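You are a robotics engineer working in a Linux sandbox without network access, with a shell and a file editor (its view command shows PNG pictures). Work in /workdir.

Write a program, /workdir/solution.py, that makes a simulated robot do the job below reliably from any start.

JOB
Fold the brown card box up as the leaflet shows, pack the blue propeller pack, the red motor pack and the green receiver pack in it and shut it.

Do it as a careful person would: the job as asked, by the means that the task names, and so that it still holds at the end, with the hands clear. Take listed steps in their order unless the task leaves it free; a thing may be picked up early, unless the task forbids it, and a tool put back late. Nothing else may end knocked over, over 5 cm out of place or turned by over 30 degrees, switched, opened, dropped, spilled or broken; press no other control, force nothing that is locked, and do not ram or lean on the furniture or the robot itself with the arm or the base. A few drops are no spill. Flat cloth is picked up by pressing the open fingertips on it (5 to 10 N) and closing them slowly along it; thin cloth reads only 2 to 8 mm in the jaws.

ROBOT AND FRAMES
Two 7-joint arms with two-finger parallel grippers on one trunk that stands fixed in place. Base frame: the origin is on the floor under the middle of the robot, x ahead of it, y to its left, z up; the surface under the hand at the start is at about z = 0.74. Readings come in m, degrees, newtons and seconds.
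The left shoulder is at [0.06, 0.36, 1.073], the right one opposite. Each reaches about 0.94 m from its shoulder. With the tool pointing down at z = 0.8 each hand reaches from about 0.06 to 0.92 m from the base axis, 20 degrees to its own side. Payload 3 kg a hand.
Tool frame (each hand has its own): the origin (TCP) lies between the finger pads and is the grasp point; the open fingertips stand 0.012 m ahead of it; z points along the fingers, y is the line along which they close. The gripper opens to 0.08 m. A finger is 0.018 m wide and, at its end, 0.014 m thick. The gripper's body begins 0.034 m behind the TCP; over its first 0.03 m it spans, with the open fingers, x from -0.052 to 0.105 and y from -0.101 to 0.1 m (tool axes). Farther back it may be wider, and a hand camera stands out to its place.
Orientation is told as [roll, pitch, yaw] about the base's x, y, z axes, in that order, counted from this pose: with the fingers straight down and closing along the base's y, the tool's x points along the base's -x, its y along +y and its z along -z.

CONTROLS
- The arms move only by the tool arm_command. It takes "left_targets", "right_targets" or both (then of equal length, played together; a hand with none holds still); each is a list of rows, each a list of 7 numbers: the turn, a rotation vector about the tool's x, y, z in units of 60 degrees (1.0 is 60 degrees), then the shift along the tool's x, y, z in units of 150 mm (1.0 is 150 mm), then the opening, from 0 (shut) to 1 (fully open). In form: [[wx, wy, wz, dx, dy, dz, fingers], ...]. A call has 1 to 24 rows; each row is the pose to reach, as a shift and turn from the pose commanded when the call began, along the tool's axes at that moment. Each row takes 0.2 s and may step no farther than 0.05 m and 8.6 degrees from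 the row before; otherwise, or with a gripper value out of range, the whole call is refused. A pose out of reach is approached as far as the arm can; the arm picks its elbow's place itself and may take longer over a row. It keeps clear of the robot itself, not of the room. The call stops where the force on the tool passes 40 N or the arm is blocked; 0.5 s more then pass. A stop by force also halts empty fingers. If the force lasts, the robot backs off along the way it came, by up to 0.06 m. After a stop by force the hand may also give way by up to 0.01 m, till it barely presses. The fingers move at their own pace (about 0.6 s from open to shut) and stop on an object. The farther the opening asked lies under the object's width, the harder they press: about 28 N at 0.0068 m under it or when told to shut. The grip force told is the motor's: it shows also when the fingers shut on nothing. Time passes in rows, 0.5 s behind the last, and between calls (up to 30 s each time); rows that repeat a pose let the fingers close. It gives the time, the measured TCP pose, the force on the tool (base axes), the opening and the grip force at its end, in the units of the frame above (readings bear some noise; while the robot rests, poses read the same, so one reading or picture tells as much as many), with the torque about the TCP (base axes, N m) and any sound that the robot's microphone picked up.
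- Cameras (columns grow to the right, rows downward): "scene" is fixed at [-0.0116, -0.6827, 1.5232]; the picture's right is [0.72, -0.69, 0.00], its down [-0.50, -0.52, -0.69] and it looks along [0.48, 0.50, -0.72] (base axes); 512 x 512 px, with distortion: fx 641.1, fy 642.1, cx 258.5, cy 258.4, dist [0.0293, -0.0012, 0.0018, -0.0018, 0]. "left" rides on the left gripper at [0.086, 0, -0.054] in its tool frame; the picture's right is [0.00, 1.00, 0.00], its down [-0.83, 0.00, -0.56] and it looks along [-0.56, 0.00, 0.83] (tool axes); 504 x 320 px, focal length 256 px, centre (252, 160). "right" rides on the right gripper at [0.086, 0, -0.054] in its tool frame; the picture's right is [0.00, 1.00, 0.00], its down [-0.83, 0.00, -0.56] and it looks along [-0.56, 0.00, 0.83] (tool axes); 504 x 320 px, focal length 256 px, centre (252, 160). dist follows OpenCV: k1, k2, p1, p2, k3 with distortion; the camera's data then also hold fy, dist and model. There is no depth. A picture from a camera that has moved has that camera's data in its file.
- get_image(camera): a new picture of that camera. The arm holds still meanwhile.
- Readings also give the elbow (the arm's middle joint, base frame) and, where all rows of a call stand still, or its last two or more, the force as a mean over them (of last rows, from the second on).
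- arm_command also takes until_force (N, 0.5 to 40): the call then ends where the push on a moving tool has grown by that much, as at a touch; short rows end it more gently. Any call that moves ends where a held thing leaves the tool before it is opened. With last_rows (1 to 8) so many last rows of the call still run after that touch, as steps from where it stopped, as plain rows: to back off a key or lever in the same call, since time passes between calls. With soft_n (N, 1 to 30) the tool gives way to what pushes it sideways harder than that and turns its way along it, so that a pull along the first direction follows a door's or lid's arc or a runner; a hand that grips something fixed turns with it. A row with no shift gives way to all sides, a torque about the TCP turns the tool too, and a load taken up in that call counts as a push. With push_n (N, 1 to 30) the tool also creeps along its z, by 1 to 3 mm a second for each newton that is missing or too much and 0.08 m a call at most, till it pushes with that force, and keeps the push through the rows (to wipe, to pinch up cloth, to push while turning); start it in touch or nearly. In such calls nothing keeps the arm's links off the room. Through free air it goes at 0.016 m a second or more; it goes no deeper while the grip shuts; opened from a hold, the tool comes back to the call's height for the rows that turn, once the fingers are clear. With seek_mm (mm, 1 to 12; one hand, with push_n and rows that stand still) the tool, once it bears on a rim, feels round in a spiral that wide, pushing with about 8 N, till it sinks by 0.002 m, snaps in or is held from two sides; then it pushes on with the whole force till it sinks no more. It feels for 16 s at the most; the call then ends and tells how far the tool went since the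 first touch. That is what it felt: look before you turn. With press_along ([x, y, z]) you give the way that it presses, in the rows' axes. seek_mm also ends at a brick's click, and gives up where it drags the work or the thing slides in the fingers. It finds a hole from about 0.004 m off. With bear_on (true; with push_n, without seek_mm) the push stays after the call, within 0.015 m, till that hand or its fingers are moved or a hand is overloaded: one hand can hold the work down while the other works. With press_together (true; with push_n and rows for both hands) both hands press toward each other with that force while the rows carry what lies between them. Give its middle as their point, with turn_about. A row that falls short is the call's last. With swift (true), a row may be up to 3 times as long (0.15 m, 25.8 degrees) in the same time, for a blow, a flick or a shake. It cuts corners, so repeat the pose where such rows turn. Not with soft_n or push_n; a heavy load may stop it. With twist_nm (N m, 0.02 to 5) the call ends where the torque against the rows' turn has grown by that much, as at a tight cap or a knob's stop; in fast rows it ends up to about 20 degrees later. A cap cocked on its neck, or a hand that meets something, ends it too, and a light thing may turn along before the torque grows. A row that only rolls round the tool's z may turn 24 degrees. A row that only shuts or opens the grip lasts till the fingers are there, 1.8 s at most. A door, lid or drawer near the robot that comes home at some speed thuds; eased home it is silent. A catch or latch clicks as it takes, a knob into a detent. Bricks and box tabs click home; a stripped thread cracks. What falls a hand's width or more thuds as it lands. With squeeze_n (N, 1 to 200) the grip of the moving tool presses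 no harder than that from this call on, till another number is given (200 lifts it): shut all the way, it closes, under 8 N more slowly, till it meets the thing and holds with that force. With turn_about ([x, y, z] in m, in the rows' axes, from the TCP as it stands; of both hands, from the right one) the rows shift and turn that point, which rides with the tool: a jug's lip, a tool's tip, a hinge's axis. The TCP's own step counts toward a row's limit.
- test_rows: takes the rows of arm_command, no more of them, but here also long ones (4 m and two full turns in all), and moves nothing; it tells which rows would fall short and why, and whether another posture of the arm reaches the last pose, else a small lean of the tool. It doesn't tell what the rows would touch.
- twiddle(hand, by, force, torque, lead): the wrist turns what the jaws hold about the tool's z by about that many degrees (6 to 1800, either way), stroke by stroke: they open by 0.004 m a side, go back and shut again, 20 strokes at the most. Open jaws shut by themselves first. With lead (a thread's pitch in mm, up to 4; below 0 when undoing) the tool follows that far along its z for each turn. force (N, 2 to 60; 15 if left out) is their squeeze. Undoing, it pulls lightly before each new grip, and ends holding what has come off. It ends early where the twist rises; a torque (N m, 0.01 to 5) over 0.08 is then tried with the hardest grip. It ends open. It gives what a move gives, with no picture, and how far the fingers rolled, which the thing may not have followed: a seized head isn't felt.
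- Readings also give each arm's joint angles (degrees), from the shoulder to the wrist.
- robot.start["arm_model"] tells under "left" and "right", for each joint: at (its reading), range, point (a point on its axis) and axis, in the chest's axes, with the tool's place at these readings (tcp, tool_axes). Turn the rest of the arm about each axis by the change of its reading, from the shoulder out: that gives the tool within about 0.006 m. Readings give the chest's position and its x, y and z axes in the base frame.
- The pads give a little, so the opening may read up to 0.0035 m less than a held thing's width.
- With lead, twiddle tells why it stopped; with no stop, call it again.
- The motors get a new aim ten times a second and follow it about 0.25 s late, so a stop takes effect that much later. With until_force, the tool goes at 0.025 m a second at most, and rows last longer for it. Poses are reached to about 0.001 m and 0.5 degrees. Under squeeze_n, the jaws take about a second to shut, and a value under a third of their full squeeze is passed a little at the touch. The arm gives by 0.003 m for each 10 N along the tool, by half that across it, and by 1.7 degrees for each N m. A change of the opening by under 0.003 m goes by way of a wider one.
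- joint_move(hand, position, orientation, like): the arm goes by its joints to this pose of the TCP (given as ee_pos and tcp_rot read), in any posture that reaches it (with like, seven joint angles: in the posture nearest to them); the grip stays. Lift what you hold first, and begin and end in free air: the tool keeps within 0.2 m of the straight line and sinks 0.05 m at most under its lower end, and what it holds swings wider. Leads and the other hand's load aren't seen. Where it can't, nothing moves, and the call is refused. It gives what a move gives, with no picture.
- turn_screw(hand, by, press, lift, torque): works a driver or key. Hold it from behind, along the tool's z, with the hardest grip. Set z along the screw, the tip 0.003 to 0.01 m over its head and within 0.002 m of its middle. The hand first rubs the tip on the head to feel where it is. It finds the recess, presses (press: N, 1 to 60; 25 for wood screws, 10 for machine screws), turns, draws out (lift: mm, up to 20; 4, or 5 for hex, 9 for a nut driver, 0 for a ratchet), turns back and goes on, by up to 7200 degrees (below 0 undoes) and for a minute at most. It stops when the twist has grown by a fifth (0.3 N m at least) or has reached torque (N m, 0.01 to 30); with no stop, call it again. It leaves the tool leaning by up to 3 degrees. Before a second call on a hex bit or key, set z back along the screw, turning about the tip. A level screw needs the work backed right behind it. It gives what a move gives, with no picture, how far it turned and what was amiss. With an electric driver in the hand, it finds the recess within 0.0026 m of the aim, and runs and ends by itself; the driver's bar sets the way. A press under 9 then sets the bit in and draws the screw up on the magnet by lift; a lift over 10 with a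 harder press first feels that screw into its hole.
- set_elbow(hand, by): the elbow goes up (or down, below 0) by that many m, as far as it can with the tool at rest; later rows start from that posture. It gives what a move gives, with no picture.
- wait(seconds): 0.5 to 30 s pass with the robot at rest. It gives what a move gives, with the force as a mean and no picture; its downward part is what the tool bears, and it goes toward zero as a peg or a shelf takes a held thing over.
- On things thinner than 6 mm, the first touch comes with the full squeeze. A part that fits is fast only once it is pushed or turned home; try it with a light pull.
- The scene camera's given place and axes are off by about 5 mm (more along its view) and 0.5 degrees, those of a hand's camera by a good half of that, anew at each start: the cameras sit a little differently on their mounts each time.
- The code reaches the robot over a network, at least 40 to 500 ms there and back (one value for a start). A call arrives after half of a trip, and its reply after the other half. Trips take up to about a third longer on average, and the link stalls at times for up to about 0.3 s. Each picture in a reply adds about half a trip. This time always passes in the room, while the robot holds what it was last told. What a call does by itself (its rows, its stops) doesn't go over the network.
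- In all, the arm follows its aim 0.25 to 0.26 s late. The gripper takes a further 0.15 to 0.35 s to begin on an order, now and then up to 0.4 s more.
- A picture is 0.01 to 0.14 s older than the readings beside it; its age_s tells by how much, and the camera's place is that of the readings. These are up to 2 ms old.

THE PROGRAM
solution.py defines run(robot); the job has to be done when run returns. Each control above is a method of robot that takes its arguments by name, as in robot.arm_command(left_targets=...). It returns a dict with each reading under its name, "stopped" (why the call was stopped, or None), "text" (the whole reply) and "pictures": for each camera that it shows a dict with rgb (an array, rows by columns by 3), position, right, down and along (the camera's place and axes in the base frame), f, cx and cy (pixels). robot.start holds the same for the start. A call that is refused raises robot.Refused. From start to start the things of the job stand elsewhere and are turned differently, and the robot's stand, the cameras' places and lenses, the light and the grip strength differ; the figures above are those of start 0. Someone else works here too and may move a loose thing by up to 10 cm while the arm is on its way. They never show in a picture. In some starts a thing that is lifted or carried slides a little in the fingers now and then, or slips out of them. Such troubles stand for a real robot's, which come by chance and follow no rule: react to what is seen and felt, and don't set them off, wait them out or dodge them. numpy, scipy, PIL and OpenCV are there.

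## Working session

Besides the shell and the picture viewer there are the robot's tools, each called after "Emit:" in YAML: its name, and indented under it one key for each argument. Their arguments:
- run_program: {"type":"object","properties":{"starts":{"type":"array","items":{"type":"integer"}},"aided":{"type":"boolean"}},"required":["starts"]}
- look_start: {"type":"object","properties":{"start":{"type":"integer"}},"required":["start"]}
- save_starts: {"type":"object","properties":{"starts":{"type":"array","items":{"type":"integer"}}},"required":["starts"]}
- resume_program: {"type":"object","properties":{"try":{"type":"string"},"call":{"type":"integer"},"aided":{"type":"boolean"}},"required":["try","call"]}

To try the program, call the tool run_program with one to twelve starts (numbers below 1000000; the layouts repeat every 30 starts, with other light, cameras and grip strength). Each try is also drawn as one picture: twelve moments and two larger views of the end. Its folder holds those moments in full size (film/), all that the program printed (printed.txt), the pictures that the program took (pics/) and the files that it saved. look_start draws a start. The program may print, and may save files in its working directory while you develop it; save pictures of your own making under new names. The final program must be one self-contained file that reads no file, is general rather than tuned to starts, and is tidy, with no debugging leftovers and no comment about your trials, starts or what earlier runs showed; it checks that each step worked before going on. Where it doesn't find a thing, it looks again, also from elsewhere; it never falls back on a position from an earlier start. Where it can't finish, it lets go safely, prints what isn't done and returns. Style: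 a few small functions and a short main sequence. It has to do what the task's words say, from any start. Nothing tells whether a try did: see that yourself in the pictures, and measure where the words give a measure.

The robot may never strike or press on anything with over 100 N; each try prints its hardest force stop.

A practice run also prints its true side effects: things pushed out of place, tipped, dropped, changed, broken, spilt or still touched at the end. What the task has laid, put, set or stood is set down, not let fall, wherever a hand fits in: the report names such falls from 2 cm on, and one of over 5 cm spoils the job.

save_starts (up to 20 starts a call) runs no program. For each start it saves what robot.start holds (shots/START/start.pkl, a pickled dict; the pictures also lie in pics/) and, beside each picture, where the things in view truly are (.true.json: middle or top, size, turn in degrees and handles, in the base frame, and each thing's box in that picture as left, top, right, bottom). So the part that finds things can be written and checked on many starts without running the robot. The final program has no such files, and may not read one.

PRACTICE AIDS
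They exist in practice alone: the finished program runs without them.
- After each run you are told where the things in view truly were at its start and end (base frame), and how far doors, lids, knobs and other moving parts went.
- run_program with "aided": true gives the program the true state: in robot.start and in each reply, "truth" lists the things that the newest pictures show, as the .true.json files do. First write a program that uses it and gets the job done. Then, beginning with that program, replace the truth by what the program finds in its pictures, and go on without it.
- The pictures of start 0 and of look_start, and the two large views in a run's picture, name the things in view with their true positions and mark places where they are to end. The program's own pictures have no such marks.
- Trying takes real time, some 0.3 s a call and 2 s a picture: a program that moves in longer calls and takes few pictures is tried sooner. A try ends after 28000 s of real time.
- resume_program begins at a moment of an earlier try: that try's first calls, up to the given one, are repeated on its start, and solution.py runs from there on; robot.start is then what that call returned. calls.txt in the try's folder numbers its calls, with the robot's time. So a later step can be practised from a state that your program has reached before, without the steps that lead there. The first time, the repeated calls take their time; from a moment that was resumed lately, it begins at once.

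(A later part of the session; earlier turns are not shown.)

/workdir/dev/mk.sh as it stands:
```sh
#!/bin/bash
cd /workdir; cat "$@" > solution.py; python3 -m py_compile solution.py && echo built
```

```bash
cd /workdir; ls; cat mk.sh; cat src/motion.py src/fold.py src/debug.py src/t1.py
```

```text
__pycache__
dev
mk.sh
parts.py
pics
runs
shots
solution.py
src
start0
#!/bin/bash
cd /workdir/src; cat motion.py fold.py debug.py "$@" > ../solution.py; python3 -m py_compile ../solution.py && echo built
"""Fold a card mailer box, pack three packs in it and shut it.

Lengths are in mm and angles in degrees.  The box's own frame has its origin on the table under the
middle of the base, x across the box (away from the robot), y toward the front wall and z up.
"""
from collections import namedtuple

import cv2
import numpy as np
from scipy.spatial.transform import Rotation

HANDS = ("left", "right")
DOWN = np.diag([-1.0, 1.0, -1.0])
TABLE = 740.0
Pose = namedtuple("Pose", "place axes gap")


class Trouble(Exception):
    """A step did not come out as it should."""


def vec(*values):
    return np.array(values, float)


def turn(axis, angle):
    return Rotation.from_euler(axis, angle, degrees=True).as_matrix()


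def polar(radius, angle):
    return radius * vec(np.cos(np.radians(angle)), np.sin(np.radians(angle)))


# ---------------------------------------------------------------- arms

class Arms:
    """Moves the hands through poses given in the base frame."""

    def __init__(self, robot):
        self.robot, self.reading = robot, robot.start
        self.aim = {hand: self.pose(hand) for hand in HANDS}

    def pose(self, hand):
        r = self.reading
        return Pose(1000 * vec(*r[hand + "_ee_pos"]), turn("xyz", r[hand + "_tcp_rot"]) @ DOWN,
                    float(np.clip(1000 * r[hand + "_gripper_width"], 0, 80)))

    def force(self, hand):
        return vec(*self.reading.get(hand + "_mean force", self.reading[hand + "_ft_force"]))

    def look(self, camera):
        return self.robot.get_image(camera=camera)["pictures"][camera]

    def between(self, hand, poses, step):
        last, path = self.aim[hand], []
        for pose in poses:
            spin = Rotation.from_matrix(last.axes.T @ pose.axes).as_rotvec()
            count = max(1, np.linalg.norm(pose.place - last.place) / step, np.degrees(np.linalg.norm(spin)) / 8)
            for part in np.linspace(0, 1, int(np.ceil(count - 1e-6)) + 1)[1:]:
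                path.append(Pose(last.place + part * (pose.place - last.place),
                                 last.axes @ Rotation.from_rotvec(part * spin).as_matrix(), pose.gap))
            last = pose
        return path

    def row(self, hand, pose):
        start = self.aim[hand]
        spin = np.degrees(Rotation.from_matrix(start.axes.T @ pose.axes).as_rotvec())
        return [*(spin / 60).tolist(), *(start.axes.T @ (pose.place - start.place) / 150).tolist(), pose.gap / 80]

    def move(self, step=40, rest=0, **paths_and_limits):
        """Plays left=[poses] and right=[poses], `step` mm a row, and tells why it was stopped, if it was."""
        limits = {k: v for k, v in paths_and_limits.items() if k not in HANDS}
        paths = {h: self.between(h, p, step) for h, p in paths_and_limits.items() if h in HANDS}
        count = max(map(len, paths.values())) + rest
        paths = {h: p + [p[-1]] * (count - len(p)) for h, p in paths.items()}
        for first in range(0, count, 24):
            rows = {h + "_targets": [self.row(h, pose) for pose in p[first:first + 24]] for h, p in paths.items()}
            self.reading = self.robot.arm_command(**rows, **limits)
            self.aim.update({h: p[first:first + 24][-1] for h, p in paths.items()})
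            why = self.reading["stopped"] or ("out of reach" if "out of reach" in self.reading["text"] else None)
            if why:
                self.aim = {h: self.pose(h)._replace(gap=self.aim[h].gap) for h in HANDS}
                return why
        return None

    def go(self, hand, *poses, **options):
        why = self.move(**{hand: poses}, **options)
        if why:
            raise Trouble(f"the {hand} hand was stopped: {why}")

    def shifted(self, hand, shift=(0, 0, 0), gap=None):
        aim = self.aim[hand]
        return Pose(aim.place + shift, aim.axes, aim.gap if gap is None else gap)


class Frame:
    """A place and a turn on the table, in which poses of the fingertips are told."""

    def __init__(self, x, y, yaw, z=TABLE):
        self.origin, self.yaw, self.axes = vec(x, y, z), yaw, turn("z", yaw)

    def point(self, x, y, z=0.0):
        return self.origin + self.axes @ (x, y, z)

    def local(self, point):
        return self.axes.T @ (point - self.origin)

    def sub(self, x, y, yaw=0):
        return Frame(*self.point(x, y)[:2], self.yaw + yaw, self.origin[2])

    def tip(self, x, y, z, yaw=0, gap=0, lean=(0, 0), at=(0, 0)):
        """The pose that puts the point `at` of the fingertips' plane there; the wrist leans toward +x, +y."""
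        axes = self.axes @ turn("y", lean[0]) @ turn("x", -lean[1]) @ turn("z", yaw) @ DOWN
        return Pose(self.point(x, y, z) - axes @ (*at, 12), axes, gap)

# ---------------------------------------------------------------- folding

CARD, WALL, SIDE_X, WALL_Y, EAR_Y = 3.0, 51.0, 71.5, 86.5, 83.3
INNER_Y, INNER, LID_Y, WING_X, WING, FLAP_Y, FLAP = 144.4, 49.6, 137.5, 67.2, 43.3, 300.4, 42.6
ACROSS = {"left": -90, "right": 90}
FINGER, CLEAR = 46.0, 110.0


def rise(arms, hand, height=CLEAR):
    climb = TABLE + height + 12 - arms.aim[hand].place[2]
    if climb > 0:
        arms.go(hand, arms.shifted(hand, (0, 0, climb)))


def hold(arms, box, hand, y, z=CARD, gap=80, force=25):
    """Presses the box down, with the open fingertips at height z."""
    at = lambda height: box.tip(0, y, height, ACROSS[hand], gap)
    rise(arms, hand)
    arms.go(hand, at(CLEAR), at(z + 30))
    arms.go(hand, at(z + 4), step=12)
    arms.go(hand, at(z - 2), step=0.8)
    arms.go(hand, at(z - 0.3 * force), step=1.5, rest=2)


def hold_sides(arms, box, hand, y):
    hold(arms, box, hand, y, CARD / 2 + WALL - FINGER, gap=60, force=20)


def feel_edge(arms, hand, hinge, finger, length):
    """Leans a finger on the free edge of a flat panel and tells where its hinge then is."""
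    height = finger(0, 0).place[2] + 1.2
    arms.go(hand, finger(length + 6, CLEAR), finger(length + 6, 25))
    arms.go(hand, finger(length + 6, 5), step=8)
    arms.go(hand, finger(length + 5, 1.5), step=1, rest=2)
    outward, push = hinge.axes[:, 0], 0
    for _ in range(14):
        low = height - arms.pose(hand).place[2]
        lift = 0.6 * low if low > 0 else 0.4 * min(0, low + 0.3)
        arms.go(hand, arms.shifted(hand, (0, 0, lift) - np.clip((7 - push) / 4, 0.5, 2) * outward), step=1.1, rest=2)
        push = arms.force(hand) @ outward
        if push > 6:
            return (arms.pose(hand).place - finger(length, 0).place) @ outward
        if (arms.aim[hand].place - finger(length, 0).place) @ outward < -10:
            break
    raise Trouble("the edge of a panel was not felt")


def crack(arms, hand, hinge, length, angle, shorten):
    """Lifts a panel by the edge that the finger leans on, pressing it toward its hinge all the way."""
    parts = np.linspace(0, 1, 19)[1:]
    arc = [polar(length - shorten * part ** 2, angle * part) - (length, 0) for part in parts]
    poses = [arms.shifted(hand, hinge.axes @ (out, 0, up)) for out, up in arc]
    for i in range(0, 18, 6):
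        arms.go(hand, *poses[i:i + 6], rest=2)


def crease(arms, hinge, yaw, length, angle):
    """Folds a flat panel over to `angle` with the pad of the right hand's outer finger, and lets it spring back."""
    outer = np.sign(np.sin(np.radians(-yaw)))

    def finger(out, z, gap=80, lean=3):
        return hinge.tip(out, 0, z + 0.24 * lean, yaw, gap, (lean, 0), (0, outer * gap / 2))

    def on_face(radius, tilt):
        return finger(*polar(radius, tilt) + polar(CARD / 2, tilt - 90) + (0, CARD / 2), 50, 0)

    rise(arms, "right")
    hinge = hinge.sub(feel_edge(arms, "right", hinge, finger, length), 0)
    crack(arms, "right", hinge, length, 50, 0.8)
    low = length * 0.41 - 9
    arms.go("right", finger(*polar(length + 1, 30)), finger(length + 2, low + 7), finger(length + 2, low), step=8, rest=2)
    arms.go("right", *[finger(*polar(length - 0.5, tilt) - (0, 9)) for tilt in (24, 33, 42, 51, 60)], step=4, rest=2)
    arms.go("right", *[finger(*polar(length, tilt) - (-1, 11), gap, 0) for tilt, gap in ((70, 70), (80, 60), (90, 50))],
            step=4, rest=2)
    arms.go("right", *[on_face(0.74 * length, tilt) for tilt in np.linspace(96, angle, 10)], step=6, rest=2)
    arms.go("right", *[on_face(0.78 * length, tilt) for tilt in np.linspace(angle, 0.6 * angle - 20, 6)], step=12)
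    rise(arms, "right")


def fold_sides(arms, box):
    hold(arms, box, "left", 177)
    for side in (1, -1):
        crease(arms, box.sub(side * SIDE_X, 60, 90 - 90 * side), 90 * side, WALL, 155)


def fold_ear(arms, box, hand, side, end):
    """Sweeps one ear round with the shut fingers until it nearly lies against its side wall."""
    def behind(angle, z=35):
        along, facing = polar(1, 90 + angle), polar(1, angle)
        x, y = (SIDE_X, EAR_Y) + 40 * along + (CARD / 2 + np.abs(facing) @ (14, 9)) * facing
        return box.tip(side * x, end * y, z, ACROSS[hand])

    rise(arms, hand, 85)
    arms.go(hand, behind(-22, 85))
    arms.go(hand, behind(-22), step=20)
    arms.go(hand, *[behind(angle) for angle in np.linspace(-8, 166, 20)], rest=2)
    arms.go(hand, *[behind(angle) for angle in np.linspace(150, 75, 6)], behind(75, 85))


def fold_ears(arms, box):
    for holder, hand, end in (("left", "right", -1), ("right", "left", 1)):
        rise(arms, hand)
        arms.go(hand, box.tip(0, end * 170, CLEAR, ACROSS[hand]))
        hold_sides(arms, box, holder, -end * 60)
        for side in (1, -1):
            fold_ear(arms, box, hand, side, end)



# ================= practice layer
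import sys
np.set_printoptions(precision=1,suppress=True,linewidth=220)
class Spy:
    def __init__(s,robot):
        s.r=robot; s.Refused=robot.Refused; s.start=robot.start; s.truth={}; s.n=0; s.box=None; s.last=robot.start; s.quiet=False; s.take(robot.start)
    def take(s,rep):
        if 'left_ee_pos' in rep: s.last=rep
        t=rep.get('truth')
        if t:
            if isinstance(t,dict): t=t.get('things',t)
            s.fresh={x['name'].replace('brown card box ','') for x in t}
            for x in t: s.truth[x['name'].replace('brown card box ','')]=x
        return rep
    def __getattr__(s,name):
        f=getattr(s.r,name)
        def call(**kw):
            rep=s.take(f(**kw)); s.n+=1
            if not s.quiet: s.show(name,kw,rep)
            return rep
        return call
    def ang(s): return ' '.join(''.join(w[0] for w in k.split())+'=%.0f'%v['now'] for k,v in s.truth.items() if 'now' in v and abs(v['now'])>0.9 and k in s.fresh and 'switch' not in k) if s.truth else ''
    def show(s,name,kw,rep):
        fr=sys._getframe(2)
        while fr.f_code.co_name in('move','go','look','rise'): fr=fr.f_back
        B=s.box or Frame(0,0,0); r=s.last; o=f"[{s.n}] {fr.f_code.co_name}:{fr.f_lineno}"
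        if name=='get_image': print(o,'look',kw['camera'],s.ang()); return
        for h in HANDS:
            R=turn('xyz',r[h+'_tcp_rot'])@DOWN; p=1000*vec(*r[h+'_ee_pos'])+12*R[:,2]; f=B.axes.T@vec(*r.get(h+'_mean force',r[h+'_ft_force']))
            if h+'_targets' in kw or kw.get('hand')==h: o+=f" {h[0].upper()}{B.local(p)} g{1000*r[h+'_gripper_width']:.0f} F{f}"
            elif np.linalg.norm(f)>2.5: o+=f" {h[0]}F{np.round(f)}"
        if 'brown card box' in s.truth:
            t=s.truth['brown card box']; o+=f" box{np.round(B.local(1000*vec(*t['centre'])))} {(t['yaw']-B.yaw)%360-180:.0f} t{t['tilt']}"
        extra=[l for l in rep['text'].split('\n') if not l.startswith(('left_','right_','chest','clock','left joints','right joints'))]
        print(o,s.ang(),[e[:150] for e in extra if e] or '')
    def frame(s):
        t=s.truth['brown card box']; a=t['yaw']+180
        M={'brown card box':(0,0),'left side':(71.5,0),'right side':(-71.5,0),'front wall':(0,86.6),'back wall':(0,-86.6)}
        if abs(s.truth.get('back wall',{'now':9})['now'])<3: M['lid']=(0,-137.5)
        if abs(s.truth.get('front wall',{'now':9})['now'])<3: M['wall top']=(0,137.5)
        k=[n for n in M if n in s.fresh]
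        A=np.array([complex(*M[n]) for n in k]); B=1000*np.array([complex(*s.truth[n].get('pivot',s.truth[n]['centre'])[:2]) for n in k])
        if len(k)>=4: a=np.degrees(np.angle(np.sum((B-B.mean())*np.conj(A-A.mean()))))
        c=B.mean()-A.mean()*np.exp(1j*np.radians(a))
        s.box=Frame(c.real,c.imag,(a+180)%360-180); print('frame',s.box.origin,round(s.box.yaw,1)); return s.box
def true_box(arms,*cams):
    for c in cams: arms.look(c)
    return arms.robot.frame()
def drag(arms,box,hand,y,to,yaw):
    hold(arms,box,hand,y,force=16)
    p=arms.aim[hand]; goal=Frame(*to,yaw); 
    arms.go(hand,Pose(goal.origin+goal.axes@box.local(p.place),goal.axes@box.axes.T@p.axes,80),step=5,rest=2)
    rise(arms,hand,150)
def place(arms,gapx=178):
    spy=arms.robot; box=spy.frame(); foot=1000*spy.truth['box leaflet']['centre'][0]-96.5
    for k in range(3):
        if abs(foot-gapx-box.origin[0])<4 and abs(box.yaw)<2: break
        drag(arms,box,'right',-30,(foot-gapx,box.origin[1]),0); box=true_box(arms,'right')
    return box
def run(robot):
    arms=Arms(Spy(robot))
    box=place(arms)
    arms.go('right',box.tip(0,-60,150,90,80)); arms.look('right')
    fold_sides(arms,box)
    arms.look('right'); arms.look('scene')
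    rise(arms,'left'); box=true_box(arms,'left')
    fold_ears(arms,box)
    arms.look('left'); arms.look('scene')
```

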